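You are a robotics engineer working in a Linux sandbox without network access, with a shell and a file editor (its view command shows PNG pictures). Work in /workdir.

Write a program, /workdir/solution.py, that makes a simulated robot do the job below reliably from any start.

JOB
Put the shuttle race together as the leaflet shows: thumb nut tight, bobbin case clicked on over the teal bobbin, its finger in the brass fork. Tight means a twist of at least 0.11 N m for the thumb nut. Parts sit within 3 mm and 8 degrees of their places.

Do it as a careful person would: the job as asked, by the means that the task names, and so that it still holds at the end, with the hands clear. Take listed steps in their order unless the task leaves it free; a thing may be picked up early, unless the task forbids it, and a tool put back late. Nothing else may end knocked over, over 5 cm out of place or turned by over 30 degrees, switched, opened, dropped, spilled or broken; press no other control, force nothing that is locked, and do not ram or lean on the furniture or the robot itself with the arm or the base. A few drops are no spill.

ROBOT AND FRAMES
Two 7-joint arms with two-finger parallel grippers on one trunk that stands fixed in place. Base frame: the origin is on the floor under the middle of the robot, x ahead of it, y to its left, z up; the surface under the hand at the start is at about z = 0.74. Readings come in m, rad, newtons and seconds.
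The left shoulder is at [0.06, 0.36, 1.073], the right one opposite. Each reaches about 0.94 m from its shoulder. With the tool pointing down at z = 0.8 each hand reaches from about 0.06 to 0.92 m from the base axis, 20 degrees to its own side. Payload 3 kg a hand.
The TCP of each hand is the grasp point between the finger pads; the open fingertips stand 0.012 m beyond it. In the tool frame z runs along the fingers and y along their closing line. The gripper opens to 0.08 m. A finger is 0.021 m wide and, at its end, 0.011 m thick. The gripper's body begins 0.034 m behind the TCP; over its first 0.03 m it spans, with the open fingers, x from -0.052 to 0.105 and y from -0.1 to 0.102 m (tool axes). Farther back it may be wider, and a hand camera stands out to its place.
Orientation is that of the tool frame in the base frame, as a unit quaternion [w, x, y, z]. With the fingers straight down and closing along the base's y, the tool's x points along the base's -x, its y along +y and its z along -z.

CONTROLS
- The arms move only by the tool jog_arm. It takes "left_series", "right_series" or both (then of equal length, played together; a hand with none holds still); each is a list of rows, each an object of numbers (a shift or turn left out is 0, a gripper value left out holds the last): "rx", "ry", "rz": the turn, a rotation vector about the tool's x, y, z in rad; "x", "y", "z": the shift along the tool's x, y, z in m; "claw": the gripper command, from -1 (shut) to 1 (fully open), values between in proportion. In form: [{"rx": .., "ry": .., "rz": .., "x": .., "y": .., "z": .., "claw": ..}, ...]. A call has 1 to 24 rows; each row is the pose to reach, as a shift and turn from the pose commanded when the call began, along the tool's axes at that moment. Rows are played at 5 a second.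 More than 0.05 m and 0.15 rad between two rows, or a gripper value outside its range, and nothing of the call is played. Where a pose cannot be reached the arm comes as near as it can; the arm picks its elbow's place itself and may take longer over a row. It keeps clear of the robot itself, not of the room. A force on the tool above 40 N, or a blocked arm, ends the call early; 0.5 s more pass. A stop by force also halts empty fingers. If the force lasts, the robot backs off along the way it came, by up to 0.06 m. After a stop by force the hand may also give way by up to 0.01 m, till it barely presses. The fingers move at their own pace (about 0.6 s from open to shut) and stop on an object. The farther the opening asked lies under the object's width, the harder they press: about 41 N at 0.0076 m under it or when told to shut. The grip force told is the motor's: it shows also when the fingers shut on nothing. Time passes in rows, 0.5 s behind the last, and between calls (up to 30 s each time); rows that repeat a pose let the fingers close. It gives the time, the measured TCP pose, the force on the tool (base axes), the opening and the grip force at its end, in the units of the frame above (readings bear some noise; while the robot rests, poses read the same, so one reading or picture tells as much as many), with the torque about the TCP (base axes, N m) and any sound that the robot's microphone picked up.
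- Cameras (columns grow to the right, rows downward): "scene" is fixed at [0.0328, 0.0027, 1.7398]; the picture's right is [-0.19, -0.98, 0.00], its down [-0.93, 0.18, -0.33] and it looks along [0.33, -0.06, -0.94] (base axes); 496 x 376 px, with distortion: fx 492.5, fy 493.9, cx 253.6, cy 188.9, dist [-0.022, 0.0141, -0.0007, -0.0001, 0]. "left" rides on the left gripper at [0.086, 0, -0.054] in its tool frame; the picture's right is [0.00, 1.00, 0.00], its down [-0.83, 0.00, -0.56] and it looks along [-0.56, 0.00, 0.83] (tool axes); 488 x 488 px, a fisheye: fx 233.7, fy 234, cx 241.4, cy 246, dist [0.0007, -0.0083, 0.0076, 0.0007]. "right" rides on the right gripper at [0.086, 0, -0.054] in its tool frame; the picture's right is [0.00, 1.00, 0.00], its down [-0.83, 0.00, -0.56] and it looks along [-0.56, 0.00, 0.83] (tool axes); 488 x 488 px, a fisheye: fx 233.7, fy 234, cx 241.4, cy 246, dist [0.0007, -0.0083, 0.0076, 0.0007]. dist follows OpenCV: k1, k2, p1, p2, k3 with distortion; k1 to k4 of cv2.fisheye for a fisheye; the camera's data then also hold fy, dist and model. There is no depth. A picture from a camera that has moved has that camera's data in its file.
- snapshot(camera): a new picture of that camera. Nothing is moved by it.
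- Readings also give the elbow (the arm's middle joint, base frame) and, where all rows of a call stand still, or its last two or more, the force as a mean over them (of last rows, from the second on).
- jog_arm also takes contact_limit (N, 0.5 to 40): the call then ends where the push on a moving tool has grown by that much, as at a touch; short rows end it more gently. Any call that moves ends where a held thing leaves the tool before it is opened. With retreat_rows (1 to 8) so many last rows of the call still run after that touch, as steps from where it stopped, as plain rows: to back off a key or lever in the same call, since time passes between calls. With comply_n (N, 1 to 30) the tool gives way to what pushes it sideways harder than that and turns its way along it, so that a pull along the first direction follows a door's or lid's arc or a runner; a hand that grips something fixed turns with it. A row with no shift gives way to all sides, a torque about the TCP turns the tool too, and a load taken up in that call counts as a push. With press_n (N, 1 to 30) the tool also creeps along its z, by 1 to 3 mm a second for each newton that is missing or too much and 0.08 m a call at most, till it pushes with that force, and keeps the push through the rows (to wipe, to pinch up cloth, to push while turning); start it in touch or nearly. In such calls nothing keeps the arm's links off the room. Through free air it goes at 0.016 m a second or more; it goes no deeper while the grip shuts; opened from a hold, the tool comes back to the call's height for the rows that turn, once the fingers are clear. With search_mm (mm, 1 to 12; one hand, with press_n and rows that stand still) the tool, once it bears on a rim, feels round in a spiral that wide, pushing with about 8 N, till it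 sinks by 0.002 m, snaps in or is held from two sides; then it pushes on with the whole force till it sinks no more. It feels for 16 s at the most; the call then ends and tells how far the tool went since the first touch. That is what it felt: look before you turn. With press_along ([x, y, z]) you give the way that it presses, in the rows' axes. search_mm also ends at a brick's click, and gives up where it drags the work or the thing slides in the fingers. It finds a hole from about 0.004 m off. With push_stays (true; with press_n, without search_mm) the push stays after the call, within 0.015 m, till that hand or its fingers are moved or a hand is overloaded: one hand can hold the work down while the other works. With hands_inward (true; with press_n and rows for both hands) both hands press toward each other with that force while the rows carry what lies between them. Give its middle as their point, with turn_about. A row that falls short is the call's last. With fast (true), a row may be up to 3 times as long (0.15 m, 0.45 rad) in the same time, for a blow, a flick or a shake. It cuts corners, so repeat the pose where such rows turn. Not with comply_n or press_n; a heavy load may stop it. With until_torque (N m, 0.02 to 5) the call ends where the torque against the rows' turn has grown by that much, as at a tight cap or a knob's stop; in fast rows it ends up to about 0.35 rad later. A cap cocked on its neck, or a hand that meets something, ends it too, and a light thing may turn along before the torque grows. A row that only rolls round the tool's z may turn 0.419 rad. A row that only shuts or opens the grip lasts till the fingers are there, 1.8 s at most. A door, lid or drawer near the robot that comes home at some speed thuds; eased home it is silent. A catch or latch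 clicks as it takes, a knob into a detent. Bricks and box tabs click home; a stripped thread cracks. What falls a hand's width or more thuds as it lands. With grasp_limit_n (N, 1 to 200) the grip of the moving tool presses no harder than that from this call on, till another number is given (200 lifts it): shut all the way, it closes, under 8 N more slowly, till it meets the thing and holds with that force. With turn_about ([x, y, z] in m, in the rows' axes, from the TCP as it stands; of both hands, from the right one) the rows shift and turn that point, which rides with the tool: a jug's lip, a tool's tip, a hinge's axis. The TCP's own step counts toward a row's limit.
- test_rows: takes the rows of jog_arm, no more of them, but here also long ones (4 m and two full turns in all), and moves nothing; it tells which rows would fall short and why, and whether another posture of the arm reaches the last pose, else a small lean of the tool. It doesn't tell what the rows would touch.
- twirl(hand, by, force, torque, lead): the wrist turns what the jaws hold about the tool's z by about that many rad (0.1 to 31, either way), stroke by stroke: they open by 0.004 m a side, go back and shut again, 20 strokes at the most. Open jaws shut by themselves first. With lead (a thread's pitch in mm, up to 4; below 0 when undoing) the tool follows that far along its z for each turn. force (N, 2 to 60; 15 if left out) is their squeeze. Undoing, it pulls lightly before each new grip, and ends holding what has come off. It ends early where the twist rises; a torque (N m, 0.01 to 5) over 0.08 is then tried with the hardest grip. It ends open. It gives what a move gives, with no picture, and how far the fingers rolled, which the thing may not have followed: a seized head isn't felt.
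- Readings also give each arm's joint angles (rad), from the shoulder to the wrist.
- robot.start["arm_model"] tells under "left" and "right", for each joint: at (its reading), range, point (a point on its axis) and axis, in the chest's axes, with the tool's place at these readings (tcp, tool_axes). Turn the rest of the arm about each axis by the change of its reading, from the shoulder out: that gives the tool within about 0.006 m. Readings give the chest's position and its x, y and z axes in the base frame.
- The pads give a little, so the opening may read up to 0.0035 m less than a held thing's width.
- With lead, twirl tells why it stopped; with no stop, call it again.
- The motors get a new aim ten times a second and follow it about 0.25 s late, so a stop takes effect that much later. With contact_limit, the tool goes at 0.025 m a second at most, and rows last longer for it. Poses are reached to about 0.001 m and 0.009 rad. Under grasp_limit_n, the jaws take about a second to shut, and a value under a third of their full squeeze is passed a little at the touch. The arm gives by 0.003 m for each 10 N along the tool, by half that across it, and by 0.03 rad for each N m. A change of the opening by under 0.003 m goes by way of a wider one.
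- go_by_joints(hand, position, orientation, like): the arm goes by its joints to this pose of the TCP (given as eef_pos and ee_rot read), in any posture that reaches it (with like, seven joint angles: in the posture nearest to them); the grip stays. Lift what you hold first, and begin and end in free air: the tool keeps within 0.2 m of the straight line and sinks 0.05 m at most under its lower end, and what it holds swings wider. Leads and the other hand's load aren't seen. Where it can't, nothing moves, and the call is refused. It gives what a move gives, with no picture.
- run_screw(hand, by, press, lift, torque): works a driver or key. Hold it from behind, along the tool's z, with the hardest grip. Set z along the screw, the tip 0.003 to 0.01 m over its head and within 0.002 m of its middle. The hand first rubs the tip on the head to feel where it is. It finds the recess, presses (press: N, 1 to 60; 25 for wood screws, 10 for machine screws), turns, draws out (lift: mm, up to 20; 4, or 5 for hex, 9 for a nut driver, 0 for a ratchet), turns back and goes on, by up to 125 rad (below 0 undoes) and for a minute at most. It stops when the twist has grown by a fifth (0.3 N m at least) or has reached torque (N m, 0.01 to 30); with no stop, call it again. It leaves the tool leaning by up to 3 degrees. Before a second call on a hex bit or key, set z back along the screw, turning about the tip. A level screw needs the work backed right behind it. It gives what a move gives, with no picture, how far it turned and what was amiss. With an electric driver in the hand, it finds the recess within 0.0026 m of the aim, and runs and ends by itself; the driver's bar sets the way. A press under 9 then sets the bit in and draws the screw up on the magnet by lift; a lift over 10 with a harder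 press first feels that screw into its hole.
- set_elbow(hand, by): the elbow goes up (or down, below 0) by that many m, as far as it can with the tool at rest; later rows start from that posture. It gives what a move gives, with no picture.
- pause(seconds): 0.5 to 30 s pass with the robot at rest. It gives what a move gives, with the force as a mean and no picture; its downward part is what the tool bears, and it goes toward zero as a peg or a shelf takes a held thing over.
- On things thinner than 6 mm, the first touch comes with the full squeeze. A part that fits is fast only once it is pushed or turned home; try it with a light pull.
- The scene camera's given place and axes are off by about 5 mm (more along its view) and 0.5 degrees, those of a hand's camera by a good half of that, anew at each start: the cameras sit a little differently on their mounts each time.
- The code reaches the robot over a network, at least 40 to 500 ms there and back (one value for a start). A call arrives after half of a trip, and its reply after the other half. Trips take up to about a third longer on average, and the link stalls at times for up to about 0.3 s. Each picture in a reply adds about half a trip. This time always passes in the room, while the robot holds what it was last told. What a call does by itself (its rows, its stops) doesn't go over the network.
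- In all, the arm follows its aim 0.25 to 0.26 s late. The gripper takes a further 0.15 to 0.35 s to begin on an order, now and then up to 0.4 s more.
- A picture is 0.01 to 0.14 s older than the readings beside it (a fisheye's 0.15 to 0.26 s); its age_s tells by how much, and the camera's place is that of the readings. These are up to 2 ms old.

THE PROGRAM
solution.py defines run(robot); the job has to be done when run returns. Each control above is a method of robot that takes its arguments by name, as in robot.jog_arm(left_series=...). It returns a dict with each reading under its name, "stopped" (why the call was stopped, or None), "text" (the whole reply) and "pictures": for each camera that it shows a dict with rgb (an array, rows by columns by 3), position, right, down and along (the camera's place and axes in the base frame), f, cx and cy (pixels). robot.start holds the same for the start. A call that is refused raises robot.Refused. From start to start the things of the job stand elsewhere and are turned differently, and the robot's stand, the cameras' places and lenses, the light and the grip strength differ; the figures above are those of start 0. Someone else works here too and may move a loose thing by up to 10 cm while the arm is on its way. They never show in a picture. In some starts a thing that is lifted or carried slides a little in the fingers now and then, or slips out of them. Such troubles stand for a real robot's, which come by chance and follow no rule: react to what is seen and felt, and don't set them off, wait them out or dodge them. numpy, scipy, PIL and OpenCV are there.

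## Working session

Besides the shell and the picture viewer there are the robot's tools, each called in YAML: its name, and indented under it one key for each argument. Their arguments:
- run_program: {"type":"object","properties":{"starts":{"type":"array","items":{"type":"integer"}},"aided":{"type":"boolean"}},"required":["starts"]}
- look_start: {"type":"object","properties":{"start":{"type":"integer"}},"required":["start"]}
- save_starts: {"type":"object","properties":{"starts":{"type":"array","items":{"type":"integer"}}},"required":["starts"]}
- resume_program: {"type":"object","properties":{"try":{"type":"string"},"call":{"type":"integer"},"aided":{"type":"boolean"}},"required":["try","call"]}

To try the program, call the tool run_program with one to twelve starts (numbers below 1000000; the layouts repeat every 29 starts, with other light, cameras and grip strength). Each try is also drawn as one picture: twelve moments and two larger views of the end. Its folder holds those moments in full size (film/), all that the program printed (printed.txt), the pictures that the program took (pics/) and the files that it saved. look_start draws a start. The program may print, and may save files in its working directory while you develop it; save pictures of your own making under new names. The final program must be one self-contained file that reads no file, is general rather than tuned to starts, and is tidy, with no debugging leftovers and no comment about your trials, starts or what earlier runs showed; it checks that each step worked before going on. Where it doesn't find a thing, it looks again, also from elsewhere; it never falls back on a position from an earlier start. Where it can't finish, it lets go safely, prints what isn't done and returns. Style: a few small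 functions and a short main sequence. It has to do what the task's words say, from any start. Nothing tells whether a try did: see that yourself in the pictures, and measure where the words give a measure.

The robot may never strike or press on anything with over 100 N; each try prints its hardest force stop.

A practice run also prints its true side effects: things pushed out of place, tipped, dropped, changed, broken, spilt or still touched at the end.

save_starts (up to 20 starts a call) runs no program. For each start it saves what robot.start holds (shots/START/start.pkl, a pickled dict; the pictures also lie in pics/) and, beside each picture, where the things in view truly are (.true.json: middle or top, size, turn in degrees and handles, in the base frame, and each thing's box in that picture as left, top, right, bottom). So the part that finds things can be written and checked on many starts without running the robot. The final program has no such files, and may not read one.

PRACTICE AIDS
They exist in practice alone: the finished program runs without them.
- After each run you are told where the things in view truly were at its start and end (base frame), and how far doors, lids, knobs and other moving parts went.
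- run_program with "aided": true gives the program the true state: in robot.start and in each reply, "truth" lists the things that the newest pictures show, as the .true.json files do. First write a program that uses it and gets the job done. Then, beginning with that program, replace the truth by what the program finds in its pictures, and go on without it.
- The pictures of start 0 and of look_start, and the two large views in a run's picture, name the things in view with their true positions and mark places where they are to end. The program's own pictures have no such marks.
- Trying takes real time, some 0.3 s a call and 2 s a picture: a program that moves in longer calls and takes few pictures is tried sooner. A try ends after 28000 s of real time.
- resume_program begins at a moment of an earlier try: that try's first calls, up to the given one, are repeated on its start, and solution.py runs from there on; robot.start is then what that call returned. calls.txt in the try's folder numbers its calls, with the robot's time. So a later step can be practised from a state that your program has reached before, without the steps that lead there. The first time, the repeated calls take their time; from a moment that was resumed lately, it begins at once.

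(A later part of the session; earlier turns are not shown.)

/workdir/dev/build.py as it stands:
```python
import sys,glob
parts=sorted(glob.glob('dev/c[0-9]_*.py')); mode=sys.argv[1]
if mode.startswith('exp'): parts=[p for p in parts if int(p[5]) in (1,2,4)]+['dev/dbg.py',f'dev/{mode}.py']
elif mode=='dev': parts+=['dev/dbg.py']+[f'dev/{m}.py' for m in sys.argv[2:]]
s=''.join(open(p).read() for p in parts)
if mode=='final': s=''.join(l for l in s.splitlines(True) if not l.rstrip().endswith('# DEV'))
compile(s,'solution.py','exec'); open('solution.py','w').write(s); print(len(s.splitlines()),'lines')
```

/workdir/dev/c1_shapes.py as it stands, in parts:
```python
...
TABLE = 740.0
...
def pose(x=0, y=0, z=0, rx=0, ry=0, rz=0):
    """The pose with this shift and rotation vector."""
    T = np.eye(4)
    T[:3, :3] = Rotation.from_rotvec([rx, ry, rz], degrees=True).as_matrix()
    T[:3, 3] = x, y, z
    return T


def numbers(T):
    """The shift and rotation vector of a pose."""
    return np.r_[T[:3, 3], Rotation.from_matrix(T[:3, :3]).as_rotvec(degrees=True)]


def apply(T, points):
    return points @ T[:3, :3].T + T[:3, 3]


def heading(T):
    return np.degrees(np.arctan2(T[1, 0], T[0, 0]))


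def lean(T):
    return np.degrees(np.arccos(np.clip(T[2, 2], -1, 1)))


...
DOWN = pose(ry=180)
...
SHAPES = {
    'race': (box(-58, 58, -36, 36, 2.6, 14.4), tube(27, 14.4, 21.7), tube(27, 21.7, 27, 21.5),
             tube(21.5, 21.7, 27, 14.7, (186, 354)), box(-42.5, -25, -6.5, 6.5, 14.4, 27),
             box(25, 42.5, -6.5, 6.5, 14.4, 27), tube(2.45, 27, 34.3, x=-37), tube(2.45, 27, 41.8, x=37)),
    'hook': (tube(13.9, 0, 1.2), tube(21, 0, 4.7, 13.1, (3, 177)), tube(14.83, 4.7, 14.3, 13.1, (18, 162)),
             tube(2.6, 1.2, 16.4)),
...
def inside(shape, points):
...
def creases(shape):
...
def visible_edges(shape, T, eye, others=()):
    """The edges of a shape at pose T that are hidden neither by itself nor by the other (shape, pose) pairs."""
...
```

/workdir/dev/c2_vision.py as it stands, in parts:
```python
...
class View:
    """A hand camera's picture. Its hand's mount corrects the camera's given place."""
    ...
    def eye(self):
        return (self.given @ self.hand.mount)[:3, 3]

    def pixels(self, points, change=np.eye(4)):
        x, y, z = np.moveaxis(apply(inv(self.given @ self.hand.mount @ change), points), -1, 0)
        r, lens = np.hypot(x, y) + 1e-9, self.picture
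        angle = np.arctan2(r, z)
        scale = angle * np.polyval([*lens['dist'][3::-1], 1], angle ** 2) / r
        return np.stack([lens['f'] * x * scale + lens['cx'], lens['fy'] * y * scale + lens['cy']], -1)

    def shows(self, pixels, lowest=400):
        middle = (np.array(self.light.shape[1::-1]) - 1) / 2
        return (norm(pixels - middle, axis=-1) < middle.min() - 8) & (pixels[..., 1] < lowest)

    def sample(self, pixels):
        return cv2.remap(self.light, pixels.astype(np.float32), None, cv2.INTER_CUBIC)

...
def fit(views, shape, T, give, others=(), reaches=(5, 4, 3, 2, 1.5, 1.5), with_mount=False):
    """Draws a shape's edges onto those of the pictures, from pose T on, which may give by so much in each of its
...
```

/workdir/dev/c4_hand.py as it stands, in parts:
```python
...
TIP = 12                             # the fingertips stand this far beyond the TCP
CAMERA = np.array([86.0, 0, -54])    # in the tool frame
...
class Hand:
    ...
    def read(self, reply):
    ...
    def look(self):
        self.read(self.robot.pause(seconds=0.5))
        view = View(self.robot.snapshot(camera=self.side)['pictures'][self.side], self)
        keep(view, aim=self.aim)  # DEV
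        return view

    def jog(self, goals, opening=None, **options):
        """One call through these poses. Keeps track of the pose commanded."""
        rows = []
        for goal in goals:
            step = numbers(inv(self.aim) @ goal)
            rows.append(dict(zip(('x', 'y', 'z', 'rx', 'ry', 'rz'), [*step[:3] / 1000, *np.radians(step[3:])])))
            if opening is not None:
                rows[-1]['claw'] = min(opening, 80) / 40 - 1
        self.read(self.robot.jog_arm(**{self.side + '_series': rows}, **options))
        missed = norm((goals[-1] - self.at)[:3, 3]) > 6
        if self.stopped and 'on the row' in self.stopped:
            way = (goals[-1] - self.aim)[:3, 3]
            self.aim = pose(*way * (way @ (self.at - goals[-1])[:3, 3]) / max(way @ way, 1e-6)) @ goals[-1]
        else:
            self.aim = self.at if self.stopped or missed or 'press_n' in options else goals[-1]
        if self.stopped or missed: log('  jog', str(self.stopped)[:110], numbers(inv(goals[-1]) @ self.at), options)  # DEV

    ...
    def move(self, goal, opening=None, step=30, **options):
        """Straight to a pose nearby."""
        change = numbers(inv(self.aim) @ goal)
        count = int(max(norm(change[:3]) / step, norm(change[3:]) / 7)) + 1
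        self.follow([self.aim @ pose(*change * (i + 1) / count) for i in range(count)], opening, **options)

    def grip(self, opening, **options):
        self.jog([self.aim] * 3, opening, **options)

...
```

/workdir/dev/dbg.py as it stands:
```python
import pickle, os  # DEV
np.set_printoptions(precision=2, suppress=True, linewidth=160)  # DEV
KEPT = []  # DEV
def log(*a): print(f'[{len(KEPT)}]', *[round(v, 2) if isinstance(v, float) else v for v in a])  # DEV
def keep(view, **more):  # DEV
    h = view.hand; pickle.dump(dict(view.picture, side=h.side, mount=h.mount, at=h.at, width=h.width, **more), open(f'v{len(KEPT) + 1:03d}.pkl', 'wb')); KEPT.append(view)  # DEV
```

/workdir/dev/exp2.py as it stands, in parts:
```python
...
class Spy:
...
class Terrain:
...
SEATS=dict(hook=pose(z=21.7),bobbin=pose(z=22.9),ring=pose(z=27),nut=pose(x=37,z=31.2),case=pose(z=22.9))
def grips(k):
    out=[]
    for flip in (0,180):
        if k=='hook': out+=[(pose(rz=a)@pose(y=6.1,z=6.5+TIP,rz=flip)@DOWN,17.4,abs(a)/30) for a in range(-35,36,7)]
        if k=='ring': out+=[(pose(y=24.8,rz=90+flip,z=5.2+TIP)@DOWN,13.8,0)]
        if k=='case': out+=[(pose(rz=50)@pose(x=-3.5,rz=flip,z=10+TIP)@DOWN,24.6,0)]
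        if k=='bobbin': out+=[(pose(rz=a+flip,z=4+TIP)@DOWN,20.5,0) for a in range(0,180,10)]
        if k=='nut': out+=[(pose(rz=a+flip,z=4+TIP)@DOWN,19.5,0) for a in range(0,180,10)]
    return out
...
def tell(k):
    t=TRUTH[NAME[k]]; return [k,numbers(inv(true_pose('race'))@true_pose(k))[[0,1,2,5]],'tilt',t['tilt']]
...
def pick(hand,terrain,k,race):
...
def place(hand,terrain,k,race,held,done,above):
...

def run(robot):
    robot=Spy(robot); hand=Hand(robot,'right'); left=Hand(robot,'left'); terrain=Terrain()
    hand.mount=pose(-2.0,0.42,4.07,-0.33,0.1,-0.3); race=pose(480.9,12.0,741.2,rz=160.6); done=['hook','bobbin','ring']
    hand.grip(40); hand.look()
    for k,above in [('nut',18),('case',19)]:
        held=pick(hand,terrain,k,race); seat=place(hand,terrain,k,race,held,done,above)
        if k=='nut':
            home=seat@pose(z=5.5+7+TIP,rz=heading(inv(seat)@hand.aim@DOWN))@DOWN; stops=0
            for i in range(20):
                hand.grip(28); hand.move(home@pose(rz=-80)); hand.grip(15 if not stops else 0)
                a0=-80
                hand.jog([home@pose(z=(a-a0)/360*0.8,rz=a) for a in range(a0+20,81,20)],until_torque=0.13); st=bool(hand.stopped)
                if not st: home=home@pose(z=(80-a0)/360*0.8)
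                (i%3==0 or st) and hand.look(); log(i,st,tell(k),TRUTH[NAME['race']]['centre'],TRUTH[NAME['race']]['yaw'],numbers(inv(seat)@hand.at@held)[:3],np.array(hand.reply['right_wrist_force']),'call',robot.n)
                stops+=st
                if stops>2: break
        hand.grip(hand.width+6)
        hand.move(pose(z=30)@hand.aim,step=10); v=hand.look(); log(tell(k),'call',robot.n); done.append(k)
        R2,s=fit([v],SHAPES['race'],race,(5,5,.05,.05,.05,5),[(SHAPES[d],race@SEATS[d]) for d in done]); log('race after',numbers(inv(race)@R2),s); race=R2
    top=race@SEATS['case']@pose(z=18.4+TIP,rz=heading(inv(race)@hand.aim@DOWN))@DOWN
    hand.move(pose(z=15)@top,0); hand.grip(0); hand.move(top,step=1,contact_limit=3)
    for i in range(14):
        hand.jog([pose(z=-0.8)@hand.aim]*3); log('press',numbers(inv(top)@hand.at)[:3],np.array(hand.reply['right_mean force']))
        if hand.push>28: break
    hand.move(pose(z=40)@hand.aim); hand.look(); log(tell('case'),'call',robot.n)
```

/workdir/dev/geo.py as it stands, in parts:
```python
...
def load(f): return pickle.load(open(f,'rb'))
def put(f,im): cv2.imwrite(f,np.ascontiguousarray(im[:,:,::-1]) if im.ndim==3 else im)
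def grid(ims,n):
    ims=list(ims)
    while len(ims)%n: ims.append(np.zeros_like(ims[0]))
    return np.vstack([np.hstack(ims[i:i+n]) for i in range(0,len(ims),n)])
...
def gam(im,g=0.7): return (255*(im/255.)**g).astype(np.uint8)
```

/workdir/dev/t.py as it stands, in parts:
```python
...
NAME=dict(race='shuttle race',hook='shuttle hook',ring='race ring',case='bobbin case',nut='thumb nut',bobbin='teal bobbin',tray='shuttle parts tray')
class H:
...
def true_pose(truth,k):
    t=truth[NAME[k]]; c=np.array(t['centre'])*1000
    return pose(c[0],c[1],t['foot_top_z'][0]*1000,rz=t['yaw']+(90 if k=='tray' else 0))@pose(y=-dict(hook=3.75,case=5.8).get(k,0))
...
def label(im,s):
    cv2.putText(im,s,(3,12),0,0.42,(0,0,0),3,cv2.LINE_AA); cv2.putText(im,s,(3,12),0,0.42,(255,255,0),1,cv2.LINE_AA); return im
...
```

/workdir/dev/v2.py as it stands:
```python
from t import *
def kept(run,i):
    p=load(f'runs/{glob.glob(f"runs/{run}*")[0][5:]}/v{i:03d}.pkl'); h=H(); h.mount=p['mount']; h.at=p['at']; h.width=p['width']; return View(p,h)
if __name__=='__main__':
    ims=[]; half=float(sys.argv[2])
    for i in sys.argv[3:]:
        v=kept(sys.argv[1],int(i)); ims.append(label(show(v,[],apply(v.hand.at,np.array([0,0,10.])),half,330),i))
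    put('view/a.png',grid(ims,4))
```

```bash
cd /workdir && sed -n 250,262p runs/023_start2/calls.txt && python3 - <<'E'
s=open('dev/exp2.py').read()
s=s[:s.index('def run(robot)')]
s=s.replace("pose(rz=50)@pose(x=-3.5,rz=flip,z=10+TIP)","pose(rz=50)@pose(x=0,rz=flip,z=6+TIP)")
s+='''
def run(robot):
    robot=Spy(robot); hand=Hand(robot,'right'); left=Hand(robot,'left'); terrain=Terrain()
    hand.mount=pose(-2.0,0.42,4.07,-0.33,0.1,-0.3); race=pose(480.9,12.0,741.2,rz=160.6)@pose(1.28,-1.63,rz=-0.55); done=['hook','bobbin','ring','nut']
    hand.grip(40); hand.look(); k='case'
    for i in range(3):
        held=pick(hand,terrain,k,race)
        if hand.width>22: break
    seat=place(hand,terrain,k,race,held,done,19)
    hand.grip(hand.width+6); hand.look(); log(tell(k))
    hand.move(pose(z=30)@hand.aim,step=10); v=hand.look(); log(tell(k),'call',robot.n)
    R2,s=fit([v],SHAPES['race'],race,(5,5,.05,.05,.05,5),[(SHAPES[d],race@SEATS[d]) for d in done+[k]]); log('race after',numbers(inv(race)@R2),s); race=R2
    top=race@SEATS['case']@pose(z=18.4+TIP,rz=heading(inv(race)@hand.aim@DOWN))@DOWN
    hand.move(pose(z=15)@top,0); hand.grip(0); hand.move(pose(z=-4)@top,step=1,contact_limit=3); hand.look(); log(tell(k),'call',robot.n)
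    aim=hand.aim
    for i in range(14):
        aim=pose(z=-0.8)@aim
        hand.jog([aim]*3); log('press',numbers(inv(top)@hand.at)[:3],np.array(hand.reply['right_mean force']),hand.reply['text'][-150:] if 'click' in hand.reply['text'] else '')
        if hand.push>24: break
    hand.move(pose(z=40)@hand.aim); hand.look(); log(tell('case'),'call',robot.n)
'''
open('dev/exp4.py','w').write(s)
E
sed -i 's/missed = norm((goals\[-1\] - self.at)\[:3, 3\]) > 6/missed = norm((goals[-1] - self.at)[:3, 3]) > 15/' dev/c4_hand.py; python3 dev/build.py exp4
```

```text
250 394.3 s jog_arm
251 395.4 s jog_arm
252 396.5 s pause
253 396.7 s snapshot
254 398.1 s jog_arm
255 399.6 s jog_arm
256 400.6 s pause
257 400.7 s snapshot
258 404.8 s jog_arm
259 405.9 s pause
260 406.0 s snapshot
261 408.6 s jog_arm
262 409.7 s pause
465 lines
```

resume_program:
  try: "023_start2"
  call: 257
  aided: true

```text
start 2: the program ran to its end; ended at 466 s after 57 calls; force stops 0; side effects: none; picture: runs/025_start2/film.png
truly, at the start (base frame, m): shuttle race middle [0.481, 0.012, 0.761], turned 160.0 degrees; shuttle hook middle [0.629, 0.013, 0.749], turned -20.0 degrees; teal bobbin middle [0.65, -0.106, 0.746], turned 116.0 degrees; race ring middle [0.468, 0.131, 0.746], turned -88.0 degrees; thumb nut middle [0.534, 0.12, 0.748], turned 28.0 degrees; bobbin case middle [0.516, -0.344, 0.749], turned 176.0 degrees; shuttle parts tray middle [0.48, -0.204, 0.747], turned -89.0 degrees; yellow t-shirt middle [0.756, 0.35, 0.777]; leaflet middle [0.806, -0.072, 0.873], turned -92.0 degrees; green long-sleeved top middle [0.753, -0.453, 0.769]
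truly, at the end (base frame, m): shuttle race middle [0.48, 0.013, 0.761], turned 161.0 degrees; shuttle hook middle [0.479, 0.01, 0.771], turned 160.0 degrees; teal bobbin middle [0.48, 0.013, 0.77], turned 152.0 degrees; race ring middle [0.48, 0.013, 0.774], turned 161.0 degrees; thumb nut middle [0.445, 0.025, 0.781], turned 5.0 degrees; bobbin case middle [0.478, 0.007, 0.773], turned 160.0 degrees; shuttle parts tray middle [0.481, -0.206, 0.747], turned -89.0 degrees; leaflet middle [0.806, -0.072, 0.873], turned -92.0 degrees; yellow t-shirt middle [0.756, 0.35, 0.777]
[3] case fit 0.45 0.39 [ 0.26 -0.37  0.35 -0.87 -0.41 -0.06] grip [   0.    0.   18.   -0.   -0. -130.]
[3]   jog stopped in row 5 (right hand): the force on the tool changed by as much as was asked; the commanded pose now l [ 1.3   0.46 -3.7   0.24 -0.27 -0.05] {'contact_limit': 6}
[4] width 23.7 24.6 held [-0.31  0.18 -3.9   0.05 -0.36 -0.05] 12.2
[5] in hand [ 0.34 -0.48  0.25  0.    0.36  0.12] 0.49 23.7 0.0
[6] race again [-0.46  0.55 -0.    0.01 -0.01  0.95] 0.35
[6] in hand [ 0.22 -0.47  0.31  0.05  0.3  -0.15] 0.47 23.7 -0.2
[6]   jog stopped in row 2 (right hand): the force on the tool changed by as much as was asked; the commanded pose now l [ 0.03 -0.4  -1.8   0.1  -0.11 -0.17] {'contact_limit': 4}
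[6]   down 5.0 [-0.33  0.27  6.8  -0.02  0.15  0.17] [1.1 0.2 0.6] None
[7] ['case', array([ 0.06, -0.42, 29.  , -2.  ]), 'tilt', 2] call 29
[8] ['case', array([-0.16,  0.53, 25.  , -1.  ]), 'tilt', 0]
[9] ['case', array([-0.16,  0.53, 25.  , -1.  ]), 'tilt', 0] call 35
[9] race after [-0.23  0.49 -0.    0.02 -0.01  0.94] 0.37
[9]   SOUND heard: snap ['heard']
[9]   jog stopped in row 18 (right hand): the force on the tool changed by as much as was asked; the commanded pose now  [ 0.07  0.47 -3.8   0.34 -0.4  -0.17] {'contact_limit': 3}
[10] ['case', array([-0.16,  0.53, 24.  , -1.  ]), 'tilt', 0] call 40
[10] press [-0.02  0.42  0.3 ] [-0.18 -0.38  2.36] 
[10] press [-0.15  0.45  0.4 ] [-0.76 -0.84  4.49] 
[10] press [-0.15  0.45  0.4 ] [-0.98 -0.72  5.26] 
[10] press [-0.29  0.49  0.4 ] [-1.12 -1.68  7.37] 
[10] press [-0.29  0.49  0.4 ] [ 0.12 -0.86  9.02] 
[10] press [-0.34  0.57  0.5 ] [ 0.03 -1.55 11.14] 
[10] press [-0.34  0.57  0.5 ] [-0.5  -1.   11.66] 
[10] press [-0.34  0.57  0.5 ] [-1.26 -0.34 13.49] 
[10] press [-0.48  0.61  0.5 ] [-2.54 -0.61 16.04] 
[10] press [-0.56  0.56  0.5 ] [-2.34 -1.25 15.75] 
[10] press [-0.74  0.46  0.6 ] [-2.83 -1.22 17.85] 
[10] press [-0.87  0.5   0.6 ] [-3.45 -2.   20.49] 
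[10] press [-1.01  0.53  0.6 ] [-4.15 -2.89 23.13] 
[10] press [-1.1   0.48  0.6 ] [-3.76 -2.8  23.07] 
[11] ['case', array([-0.16,  0.53, 24.  , -1.  ]), 'tilt', 0] call 57
```

```bash
cd /workdir && python3 dev/v2.py 025 45 4 5 6 7 8 9 10 11
```

```text
(no output)
```

View /workdir/view/a.png

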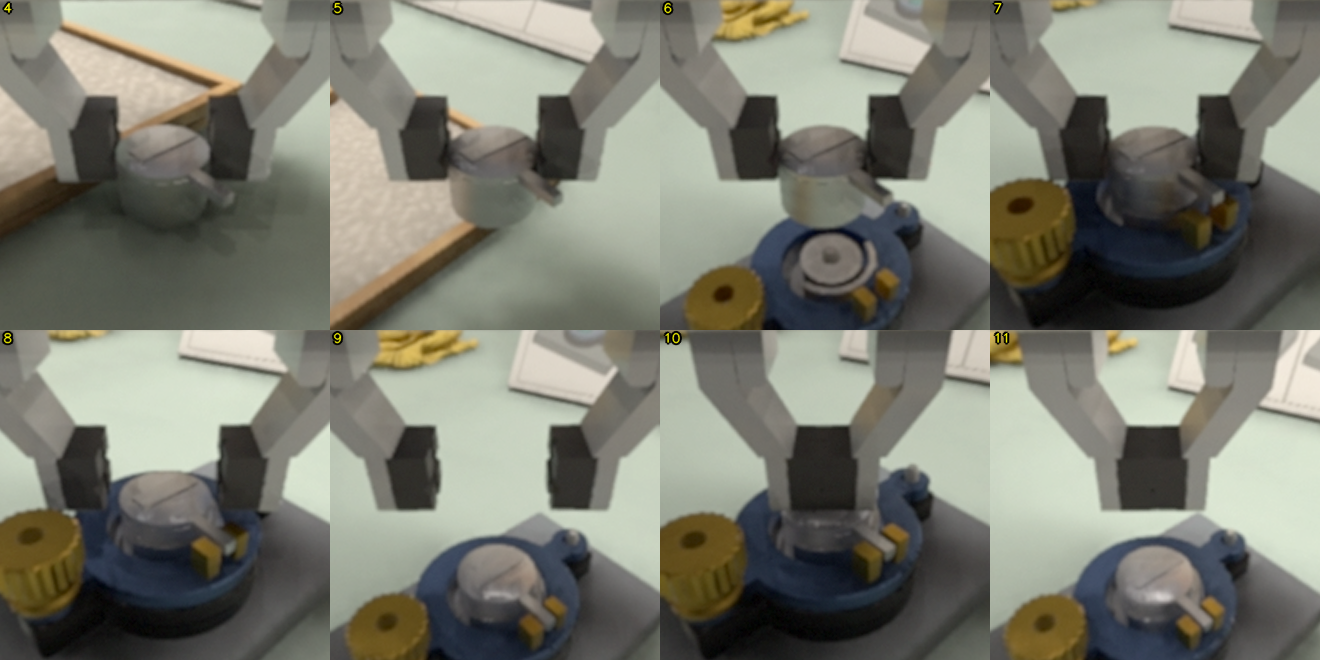

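View /workdir/runs/025_start2/film.png

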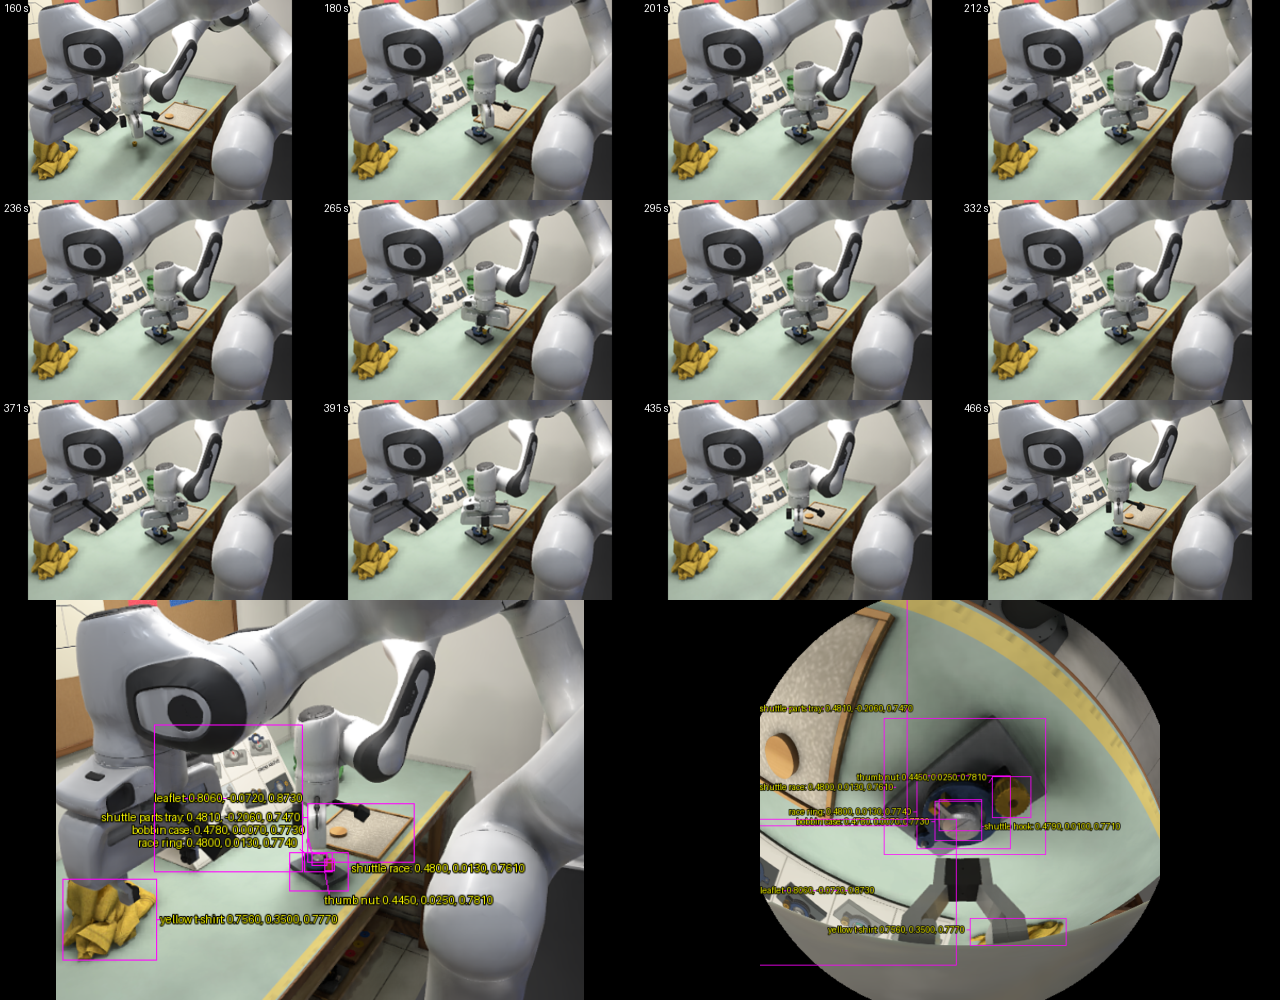

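```bash
cd /workdir && cat >> dev/t.py <<'E'
def mk(p,h=None):
    h=h or H(); R=np.eye(4); R[:3,:3]=p['R']; R[:3,3]=p['position']*1000-p['R']@CAMERA; h.at=R; h.side=p['side']; return View(p,h)
def rect(view,T,hx,hy,res):
    X,Y=np.meshgrid(np.arange(hx,-hx,-res)-res/2,np.arange(hy,-hy,-res)-res/2,indexing='ij')
    return cv2.remap(view.picture['rgb'],view.pixels(apply(T,np.stack([X,Y,0*X],-1))).astype(np.float32),None,cv2.INTER_CUBIC)
E
cat > dev/t4.py <<'E'
from t import *
ims=[]
for s in (0,1,2,3,4,5,7,8,9,10,11,12):
    ps=[load(f'data/{s}/survey{k}.pkl') for k in range(8)]; tr={}
    for p in ps: tr.update(p['truth'])
    T=true_pose(tr,'tray'); vs=[mk(p) for p in ps]
    v=min(vs,key=lambda v:norm(v.eye+[60,0,0]-T[:3,3]))
    im=gam(rect(v,T@pose(z=11),125,135,0.85),0.8).copy()
    for x,y in creases(SHAPES['tray'])[::4,:2]: cv2.circle(im,(int((135-y)/.85),int((125-x)/.85)),0,(255,0,0),-1)
    ims.append(label(im,str(s)))
put('view/a.png',grid(ims,4))
E
python3 dev/t4.py
```

```text
(no output)
```

View /workdir/view/a.png

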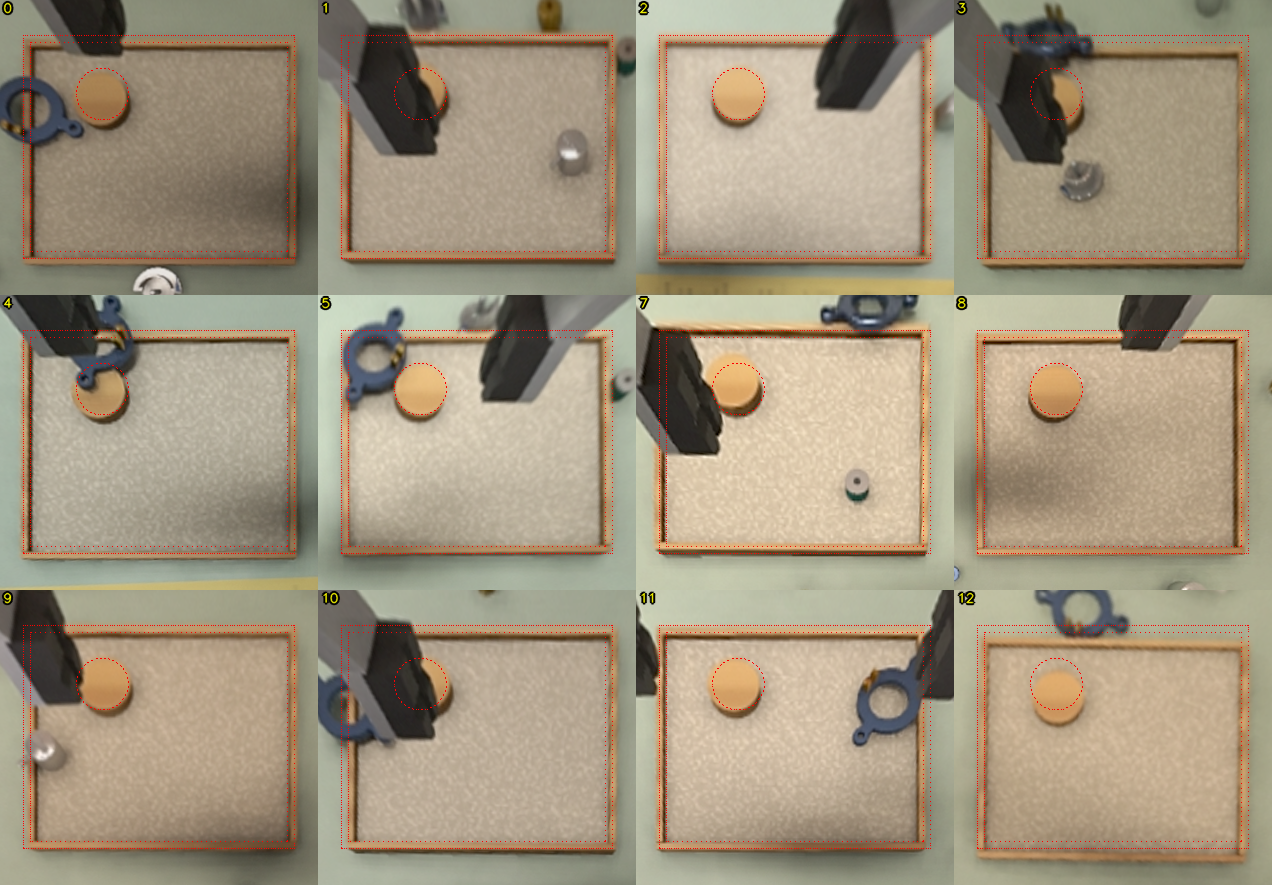

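```bash
cd /workdir && cat > dev/c3_search.py <<'E'


# ---------------------------------------------------------------- finding things

def level_grid(middle, half, cell):
    x, y = np.meshgrid(*(m + np.arange(-h, h + 1, cell) for m, h in zip(middle, half)), indexing='ij')
    return np.stack([x, y, 0 * x], -1)


def template(shape, rest, cell):
    """The level edges of a shape lying in this way, seen from above: places and normals (as complex), heights."""
    edge = visible_edges(shape, rest, np.array([0, 0, 400]))
    points, tangents = apply(rest, edge[:, :3]), edge[:, 3:] @ rest[:3, :3].T
    level = np.flatnonzero(abs(tangents[:, 2]) < 0.6)
    level = level[::max(round(cell), len(level) // 90)]
    return points[level] @ [1, 1j, 0], np.exp(1j * np.angle(tangents[level] @ [1j, -1, 0])), points[level, 2]


def edge_map(view, points):
    """The picture's edges on a level grid, as complex numbers: distinctness (0 to 1) and twice the direction."""
    pixels = view.pixels(points)
    dx, dy = np.gradient(cv2.GaussianBlur(view.sample(pixels), (0, 0), 0.7), axis=(0, 1))
    edges = ((dx + 1j * dy) ** 2).sum(-1)
    return (edges / (abs(edges) + CC ** 2) * view.shows(pixels, FINGERS_ROW)).astype(np.complex64)

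CC=0.03
FINGERS_ROW=295

def matches(view, shape, rests, grid):
    """For each cell of the grid, how well the shape matches there at best, and its pose relative to the cell."""
    cell, (rows, columns, _) = grid[0, 1, 1] - grid[0, 0, 1], grid.shape
    best, which, poses, maps = np.zeros((rows, columns), np.float32), np.zeros((rows, columns), int), [], {}
    for rest in rests:
        places, normals, heights = template(shape, rest, cell)
        pad, heights = int(160 / cell), 2 * np.round(heights / 2)
        for z in set(heights) - set(maps):
            maps[z] = np.pad(edge_map(view, grid + [0, 0, z]), pad)
        round_one = shape in (SHAPES['nut'], SHAPES['bobbin']) and lean(rest) % 180 == 0
        for angle in np.linspace(0, 360, 1 if round_one else int(4 * abs(places).max() / cell), endpoint=False):
            turn = np.exp(1j * np.radians(angle))
            cells = np.round(places * turn / cell) + pad * (1 + 1j)
            score = sum(maps[z][int(c.real):, int(c.imag):][:rows, :columns] * complex(n)
                        for c, z, n in zip(cells, heights, (normals * turn) ** -2)).real / len(cells)
            which[score > best] = len(poses)
            best = np.maximum(best, score)
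            poses.append(pose(rz=angle) @ rest)
    return best, np.array(poses)[which]
E
cat > dev/t5.py <<'E'
from t import *
import t as M
from multiprocessing import Pool
def one(s):
    ps=[load(f'data/{s}/survey{k}.pkl') for k in range(8)]; tr={}
    for p in ps: tr.update(p['truth'])
    vs=[mk(p) for p in ps]; out={}
    for k,cell in [('race',4),('tray',6),('ring',2.5),('hook',2),('case',2),('nut',2),('bobbin',2)]:
        g=level_grid((500,-50),(300,500),cell); t0=time.time(); S=[];W=[]
        for v in vs:
            d=g+[0,0,748]-v.eye; r=norm(d,axis=-1); w=(d[...,2]/r)**2*(300/r)**2*v.shows(v.pixels(g+[0,0,748]),285)
            i,j=np.where(w>0.08); sl=np.s_[max(i.min()-10,0):i.max()+10,max(j.min()-10,0):j.max()+10]
            sc=np.zeros(w.shape,np.float32); sc[sl]=matches(v,SHAPES[k],[pose(z=TABLE+(3 if k not in('race','tray') else 0))],g[sl])[0]; S.append(sc); W.append(w.astype(np.float32))
        out[k]=(np.array(S,np.float16),np.array(W,np.float16),cell,true_pose(tr,k),time.time()-t0)
    pickle.dump(out,open(f'/tmp/sv{s}.pkl','wb')); return {k:round(v[-1],1) for k,v in out.items()}
if __name__=='__main__':
    with Pool(2) as P:
        for r in P.imap(one,range(29)): pass
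    print(r)
E
time OMP_NUM_THREADS=1 python3 dev/t5.py
```

```text
{'race': 3.5, 'tray': 2.8, 'ring': 6.0, 'hook': 5.3, 'case': 4.6, 'nut': 1.2, 'bobbin': 1.0}
real	6m26.620s
user	11m55.824s
sys	0m3.188s
```

```bash
cd /workdir && cat > dev/t6.py <<'E'
from t import *
def peaks(sc,g,n,gap):
    sc=sc.copy(); out=[]
    for _ in range(n):
        i=np.unravel_index(sc.argmax(),sc.shape); out.append((g[i][:2],sc[i])); sc[norm(g-g[i],axis=-1)<gap]=-1
    return out
R={}
for s in range(29):
    out=pickle.load(open(f'/tmp/sv{s}.pkl','rb'))
    for k,(S,W,cell,T,_) in out.items():
        S=S.astype(np.float32); W=W.astype(np.float32); g=level_grid((500,-50),(300,500),cell)
        n=2*int(7/cell)+1; Sp=np.array([cv2.dilate(x,np.ones((n,n))) for x in S]); Wk=W*(W>0.08)
        for name,sc in [('max',(S*np.minimum(W/0.3,1)).max(0)),('mean',(Sp*Wk).sum(0)/(Wk.sum(0)+0.05))]:
            pk=peaks(sc,g,12,25); r=[i for i,(p,v) in enumerate(pk) if norm(p-T[:2,3])<18]
            R.setdefault((k,name),[]).append((r[0] if r else 99,sc[norm(g[...,:2]-T[:2,3],axis=-1)<12].max(),max(v for p,v in pk if norm(p-T[:2,3])>30)))
for k,v in R.items(): v=np.array(v); print(k,v[:,0].astype(int),'true %.2f %.2f'%(v[:,1].min(),np.median(v[:,1])),'false %.2f %.2f'%(np.median(v[:,2]),v[:,2].max()))
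E
python3 dev/t6.py
```

```text
('race', 'max') [0 0 0 0 0 0 2 0 0 1 0 0 0 0 0 0 1 0 0 0 0 0 0 1 0 0 0 1 0] true 0.68 0.81 false 0.71 0.87
('race', 'mean') [0 0 1 0 0 0 1 0 0 0 0 0 0 0 0 0 0 0 0 0 0 0 0 0 0 0 0 0 0] true 0.60 0.70 false 0.56 0.68
('tray', 'max') [0 0 0 0 0 0 0 0 0 0 0 0 2 0 0 0 0 0 0 0 0 0 0 0 0 0 0 0 0] true 0.56 0.81 false 0.52 0.60
('tray', 'mean') [0 0 0 0 0 0 0 0 0 0 0 0 0 0 0 0 0 0 0 0 0 1 0 0 0 0 0 0 0] true 0.49 0.70 false 0.47 0.69
('ring', 'max') [0 0 0 0 0 0 0 0 0 0 0 0 0 0 0 0 0 0 0 0 0 0 0 0 0 0 0 0 0] true 0.62 0.78 false 0.56 0.62
('ring', 'mean') [0 0 0 0 0 0 0 0 0 0 0 0 0 0 0 0 0 0 0 0 0 0 0 0 0 0 0 0 0] true 0.58 0.71 false 0.47 0.53
('hook', 'max') [0 2 2 0 1 0 2 0 0 0 2 0 1 1 0 0 0 2 1 0 0 1 0 0 0 0 0 0 0] true 0.59 0.75 false 0.69 0.76
('hook', 'mean') [0 1 1 0 1 0 1 0 0 0 1 0 1 1 1 0 0 1 0 0 0 0 0 0 0 0 0 0 0] true 0.54 0.68 false 0.64 0.69
('case', 'max') [3 6 7 1 3 4 4 4 4 5 4 5 2 4 2 0 8 3 0 6 8 6 8 0 3 1 1 5 8] true 0.62 0.71 false 0.81 0.91
('case', 'mean') [2 4 4 2 1 3 5 4 2 4 2 2 3 4 3 0 4 3 1 4 2 3 4 2 4 1 4 3 3] true 0.54 0.63 false 0.73 0.80
('nut', 'max') [0 0 0 0 0 0 0 0 0 0 1 1 0 1 1 0 1 0 0 0 1 0 0 0 0 0 2 0 0] true 0.76 0.82 false 0.77 0.90
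('nut', 'mean') [0 0 0 0 0 0 0 0 0 0 1 1 0 1 0 0 1 0 0 0 1 0 0 0 0 0 0 0 0] true 0.65 0.74 false 0.67 0.80
('bobbin', 'max') [1 9 4 4 1 4 1 1 6 1 0 0 1 0 2 4 0 1 2 8 0 3 2 1 3 4 4 1 2] true 0.49 0.73 false 0.81 0.94
('bobbin', 'mean') [1 6 2 1 1 1 1 1 3 1 0 0 1 0 1 2 1 2 1 4 0 2 1 1 1 2 2 1 1] true 0.42 0.63 false 0.73 0.82
```

```bash
cd /workdir && cat > dev/t7.py <<'E'
from t import *
def tints(view,points):
    r,g,b=np.moveaxis(np.log(cv2.remap(cv2.GaussianBlur(view.picture['rgb'].astype(np.float32),(0,0),1),view.pixels(points).astype(np.float32),None,cv2.INTER_LINEAR)+3),-1,0)
    return np.stack([g-(r+b)/2,r-b],-1)
def sharp(v,P):
    d=P-v.eye; r=norm(d,axis=-1); return (d[...,2]/r)**2*(300/r)**2*v.shows(v.pixels(P),290)
ims=[]
for s in range(int(sys.argv[1]),int(sys.argv[2])):
    ps=[load(f'data/{s}/survey{k}.pkl') for k in range(8)]; tr={}
    for p in ps: tr.update(p['truth'])
    vs=[mk(p) for p in ps]; g=level_grid((550,-50),(350,650),4)+[0,0,TABLE]
    W=np.array([sharp(v,g) for v in vs]); C=np.array([tints(v,g) for v in vs]); B=[]
    mid=(abs(g[...,0]-520)<70)&(abs(g[...,1])<450)
    for side in (slice(0,4),slice(4,8)):
        c=C[side][(W[side]>0.03)&mid]; H_,e0,e1=np.histogram2d(c[:,0],c[:,1],bins=[np.arange(0.05,0.22,.01),np.arange(-.4,.5,.02)]); H_=ndimage.gaussian_filter(H_,1); i,j=np.unravel_index(H_.argmax(),H_.shape); m=np.array([e0[i]+.005,e1[j]+.01])
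        B.append(norm((C[side]-m)/[0.05,0.16],axis=-1)<1); print(s,m,np.median(c,0),end=' | ')
    print()
    B=np.vstack(B); f=(B*W).sum(0)/(W.sum(0)+1e-6)
    im=np.repeat((f*255).astype(np.uint8)[...,None],3,-1)
    t=tr['leaflet']; L=pose(*np.array(t['centre'][:2])*1000,rz=t['yaw']+90)
    q=apply(L,np.array([[-96,-210,0],[-96,210,0],[57,210,0],[57,-210,0.]])); cv2.polylines(im,[np.round(np.c_[(q[:,1]+700)/4,(q[:,0]-200)/4]).astype(np.int32)],True,(255,0,0))
    ims.append(label(np.ascontiguousarray(im[::-1,::-1]),str(s)))
put('view/a.png',grid(ims,4))
E
python3 dev/t7.py 0 28
```

```text
0 [0.1  0.17] [0.1  0.17] | 0 [0.11 0.15] [0.1  0.16] | 
1 [0.08 0.11] [0.08 0.11] | 1 [0.1  0.11] [0.08 0.12] | 
2 [0.1  0.01] [0.09 0.01] | 2 [0.09 0.05] [0.08 0.07] | 
3 [0.12 0.15] [0.12 0.14] | 3 [0.12 0.15] [0.12 0.16] | 
4 [0.1  0.03] [0.09 0.04] | 4 [0.11 0.01] [0.11 0.03] | 
5 [0.09 0.09] [0.08 0.08] | 5 [0.11 0.05] [0.1  0.06] | 
6 [0.11 0.07] [0.11 0.06] | 6 [0.1  0.15] [0.09 0.15] | 
7 [0.11 0.11] [0.1  0.12] | 7 [0.11 0.17] [0.1  0.18] | 
8 [0.09 0.19] [0.08 0.19] | 8 [0.1  0.19] [0.09 0.2 ] | 
9 [0.1  0.13] [0.09 0.14] | 9 [0.1  0.21] [0.09 0.21] | 
10 [0.08 0.19] [0.08 0.19] | 10 [0.09 0.09] [0.08 0.1 ] | 
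11 [0.08 0.03] [0.07 0.04] | 11 [0.09 0.13] [0.09 0.15] | 
12 [0.11 0.15] [0.11 0.17] | 12 [0.11 0.21] [0.1  0.22] | 
13 [0.1  0.01] [0.09 0.  ] | 13 [ 0.12 -0.07] [ 0.11 -0.06] | 
14 [0.09 0.03] [0.09 0.04] | 14 [0.09 0.09] [0.08 0.09] | 
15 [0.1  0.07] [0.09 0.07] | 15 [0.1  0.03] [0.09 0.03] | 
16 [0.12 0.05] [0.12 0.04] | 16 [0.11 0.13] [0.11 0.15] | 
17 [0.1  0.09] [0.09 0.09] | 17 [0.1  0.15] [0.08 0.15] | 
18 [0.1  0.09] [0.09 0.08] | 18 [0.09 0.15] [0.08 0.15] | 
19 [ 0.1  -0.09] [ 0.1  -0.09] | 19 [0.1  0.01] [0.09 0.01] | 
20 [ 0.1  -0.03] [ 0.09 -0.03] | 20 [0.09 0.01] [0.08 0.02] | 
21 [0.11 0.11] [0.1  0.11] | 21 [0.1  0.17] [0.09 0.19] | 
22 [0.12 0.07] [0.11 0.07] | 22 [0.12 0.05] [0.12 0.06] | 
23 [0.12 0.23] [0.11 0.23] | 23 [0.12 0.19] [0.12 0.2 ] | 
24 [0.1  0.05] [0.1  0.05] | 24 [0.11 0.03] [0.1  0.05] | 
25 [0.09 0.03] [0.09 0.04] | 25 [0.06 0.31] [0.11 0.17] | 
26 [0.1  0.11] [0.09 0.11] | 26 [0.11 0.17] [0.1  0.18] | 
27 [0.1  0.13] [0.1  0.16] | 27 [0.09 0.15] [0.08 0.17] | 
```

View /workdir/view/a.png

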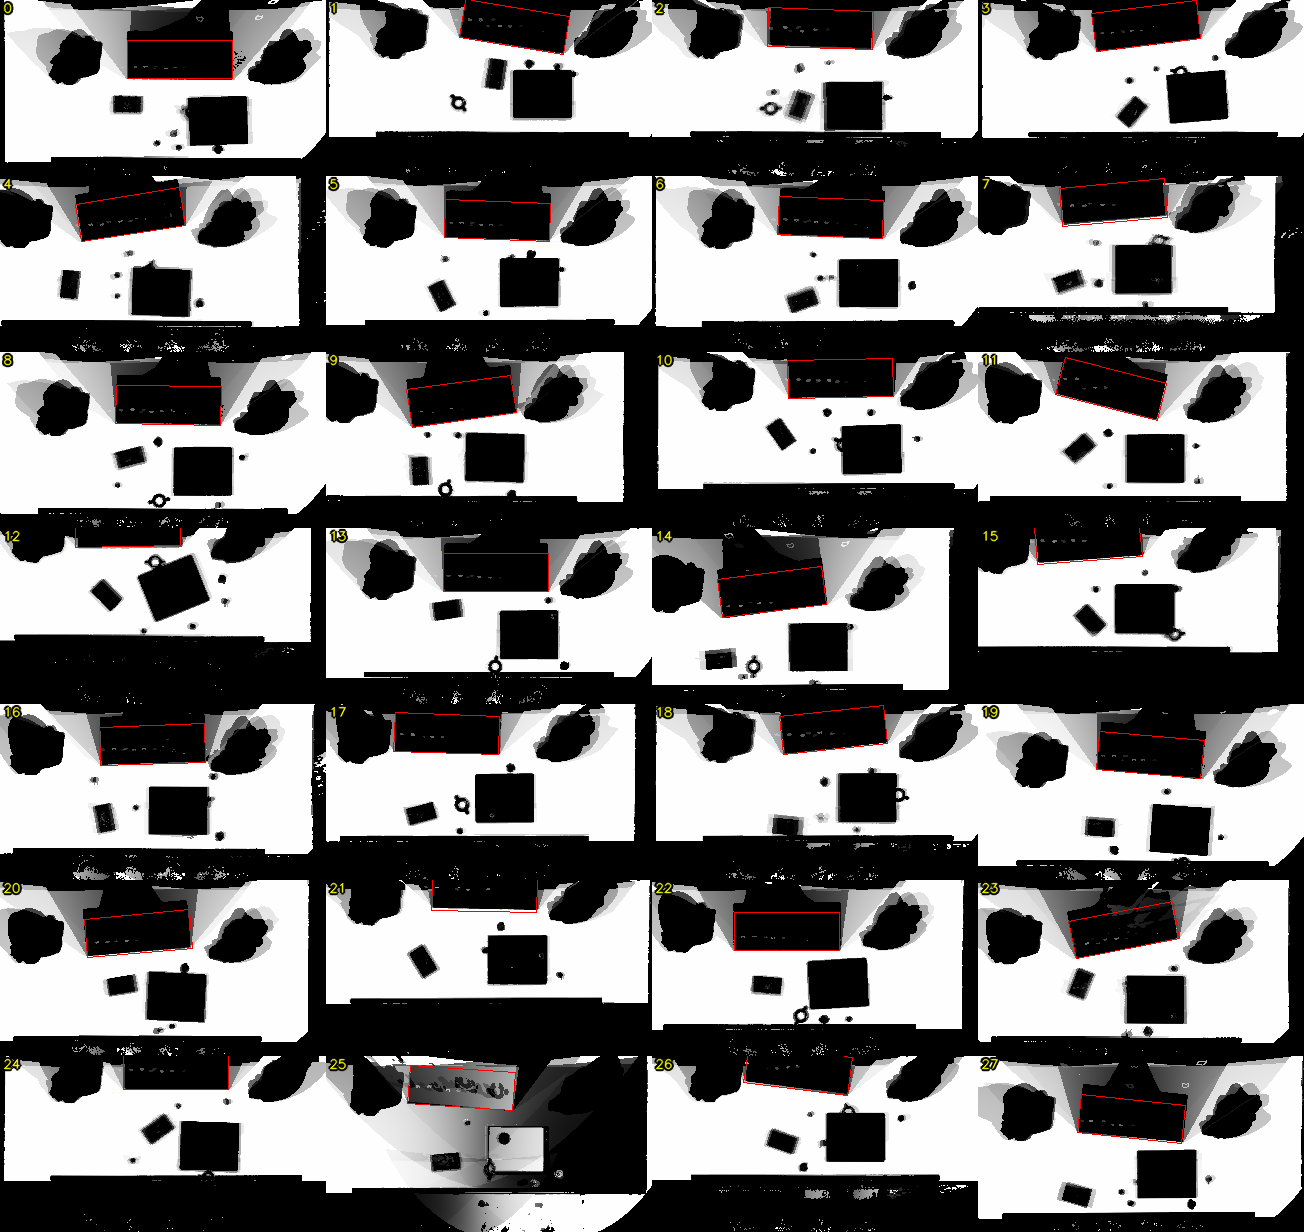

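```bash
cd /workdir && cat > dev/t8.py <<'E'
from t import *
def tints(view,points):
    r,g,b=np.moveaxis(np.log(cv2.remap(cv2.GaussianBlur(view.picture['rgb'].astype(np.float32),(0,0),1),view.pixels(points).astype(np.float32),None,cv2.INTER_LINEAR)+3),-1,0)
    return np.stack([g-(r+b)/2,r-b,(r+g+b)/3],-1)
def sharp(v,P):
    d=P-v.eye; r=norm(d,axis=-1); return (d[...,2]/r)**2*(300/r)**2*v.shows(v.pixels(P),290)
L=np.stack(np.meshgrid(np.arange(-60,60,1.5),np.arange(-40,40,1.5),np.arange(0.5,44,1.5)),-1).reshape(-1,3)
out={}
for s in range(29):
    ps=[load(f'data/{s}/survey{k}.pkl') for k in range(8)]; tr={}
    for p in ps: tr.update(p['truth'])
    g=level_grid((520,0),(70,450),6)+[0,0,TABLE]; base={}
    for side in('left','right'):
        vs=[mk(p) for p in ps if p['side']==side]; base[side]=np.median(np.vstack([tints(v,g)[sharp(v,g)>0.03] for v in vs]),0)
    for k in('race','hook','ring','case','nut','bobbin'):
        p=load(f'data/{s}/{k}.pkl'); v=mk(p)
        if NAME[k] not in p['truth']: continue
        T=true_pose(p['truth'],k); T,sup=fit([v],SHAPES[k],T,(6,6,.1,.1,.1,5),reaches=(10,9,8,6,5,4,3,2,1.5,1.5))
        if sup<0.35: continue
        P=apply(T,L[inside(SHAPES[k],L)]); P=P[np.random.permutation(len(P))[:300]]
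        c=tints(v,P[None])[0]-base[p['side']]; out.setdefault(k,[]).append(np.percentile(c,[20,50,80],axis=0))
    T=true_pose(tr,'tray'); p=min(ps,key=lambda p:norm(p['position']*1000-T[:3,3])); v=mk(p)
    out.setdefault('cork',[]).append(np.percentile(tints(v,apply(T,level_grid((-40,-20),(30,70),5)+[0,0,6])).reshape(-1,3)-base[p['side']],[20,50,80],axis=0))
    out.setdefault('disc',[]).append(np.percentile(tints(v,apply(T,level_grid((44,48),(8,8),2)+[0,0,15])).reshape(-1,3)-base[p['side']],[20,50,80],axis=0))
for k,v in out.items():
    v=np.array(v); print(k,len(v))
    for i,n in enumerate('gwL'): print('   ',n,'min20 %.2f med %.2f..%.2f..%.2f max80 %.2f'%(v[:,0,i].min(),v[:,1,i].min(),np.median(v[:,1,i]),v[:,1,i].max(),v[:,2,i].max()))
E
python3 dev/t8.py
```

```text
race 9
    g min20 -0.11 med -0.10..-0.09..-0.08 max80 -0.08
    w min20 -0.07 med -0.05..-0.03..-0.01 max80 0.05
    L min20 -1.49 med -0.86..-0.71..-0.59 max80 -0.35
case 23
    g min20 -0.12 med -0.11..-0.10..-0.09 max80 -0.07
    w min20 -0.15 med -0.08..-0.02..0.01 max80 0.06
    L min20 -0.72 med -0.52..-0.23..0.01 max80 0.62
cork 29
    g min20 -0.10 med -0.07..-0.06..-0.05 max80 -0.05
    w min20 0.00 med 0.12..0.16..0.18 max80 0.19
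    L min20 -1.56 med -0.26..0.04..0.21 max80 0.22
disc 29
    g min20 -0.09 med -0.09..0.01..0.03 max80 0.03
    w min20 0.05 med 0.07..0.66..0.71 max80 0.75
    L min20 -1.89 med -1.67..-0.05..0.08 max80 0.10
hook 22
    g min20 -0.13 med -0.12..-0.09..-0.08 max80 -0.08
    w min20 -0.19 med -0.08..-0.02..0.01 max80 0.03
    L min20 -1.05 med -0.49..-0.07..0.39 max80 0.56
nut 17
    g min20 0.15 med 0.25..0.33..0.39 max80 0.43
    w min20 0.54 med 1.01..1.34..1.47 max80 1.55
    L min20 -1.57 med -1.27..-0.46..-0.07 max80 0.22
bobbin 17
    g min20 -0.12 med -0.11..-0.09..-0.08 max80 -0.08
    w min20 -0.14 med -0.06..-0.01..0.01 max80 0.02
    L min20 -0.95 med -0.88..0.10..0.54 max80 0.73
ring 11
    g min20 -0.18 med -0.15..-0.14..-0.13 max80 -0.10
    w min20 -0.82 med -0.62..-0.60..-0.54 max80 -0.44
    L min20 -1.56 med -0.85..-0.59..-0.28 max80 -0.05
```

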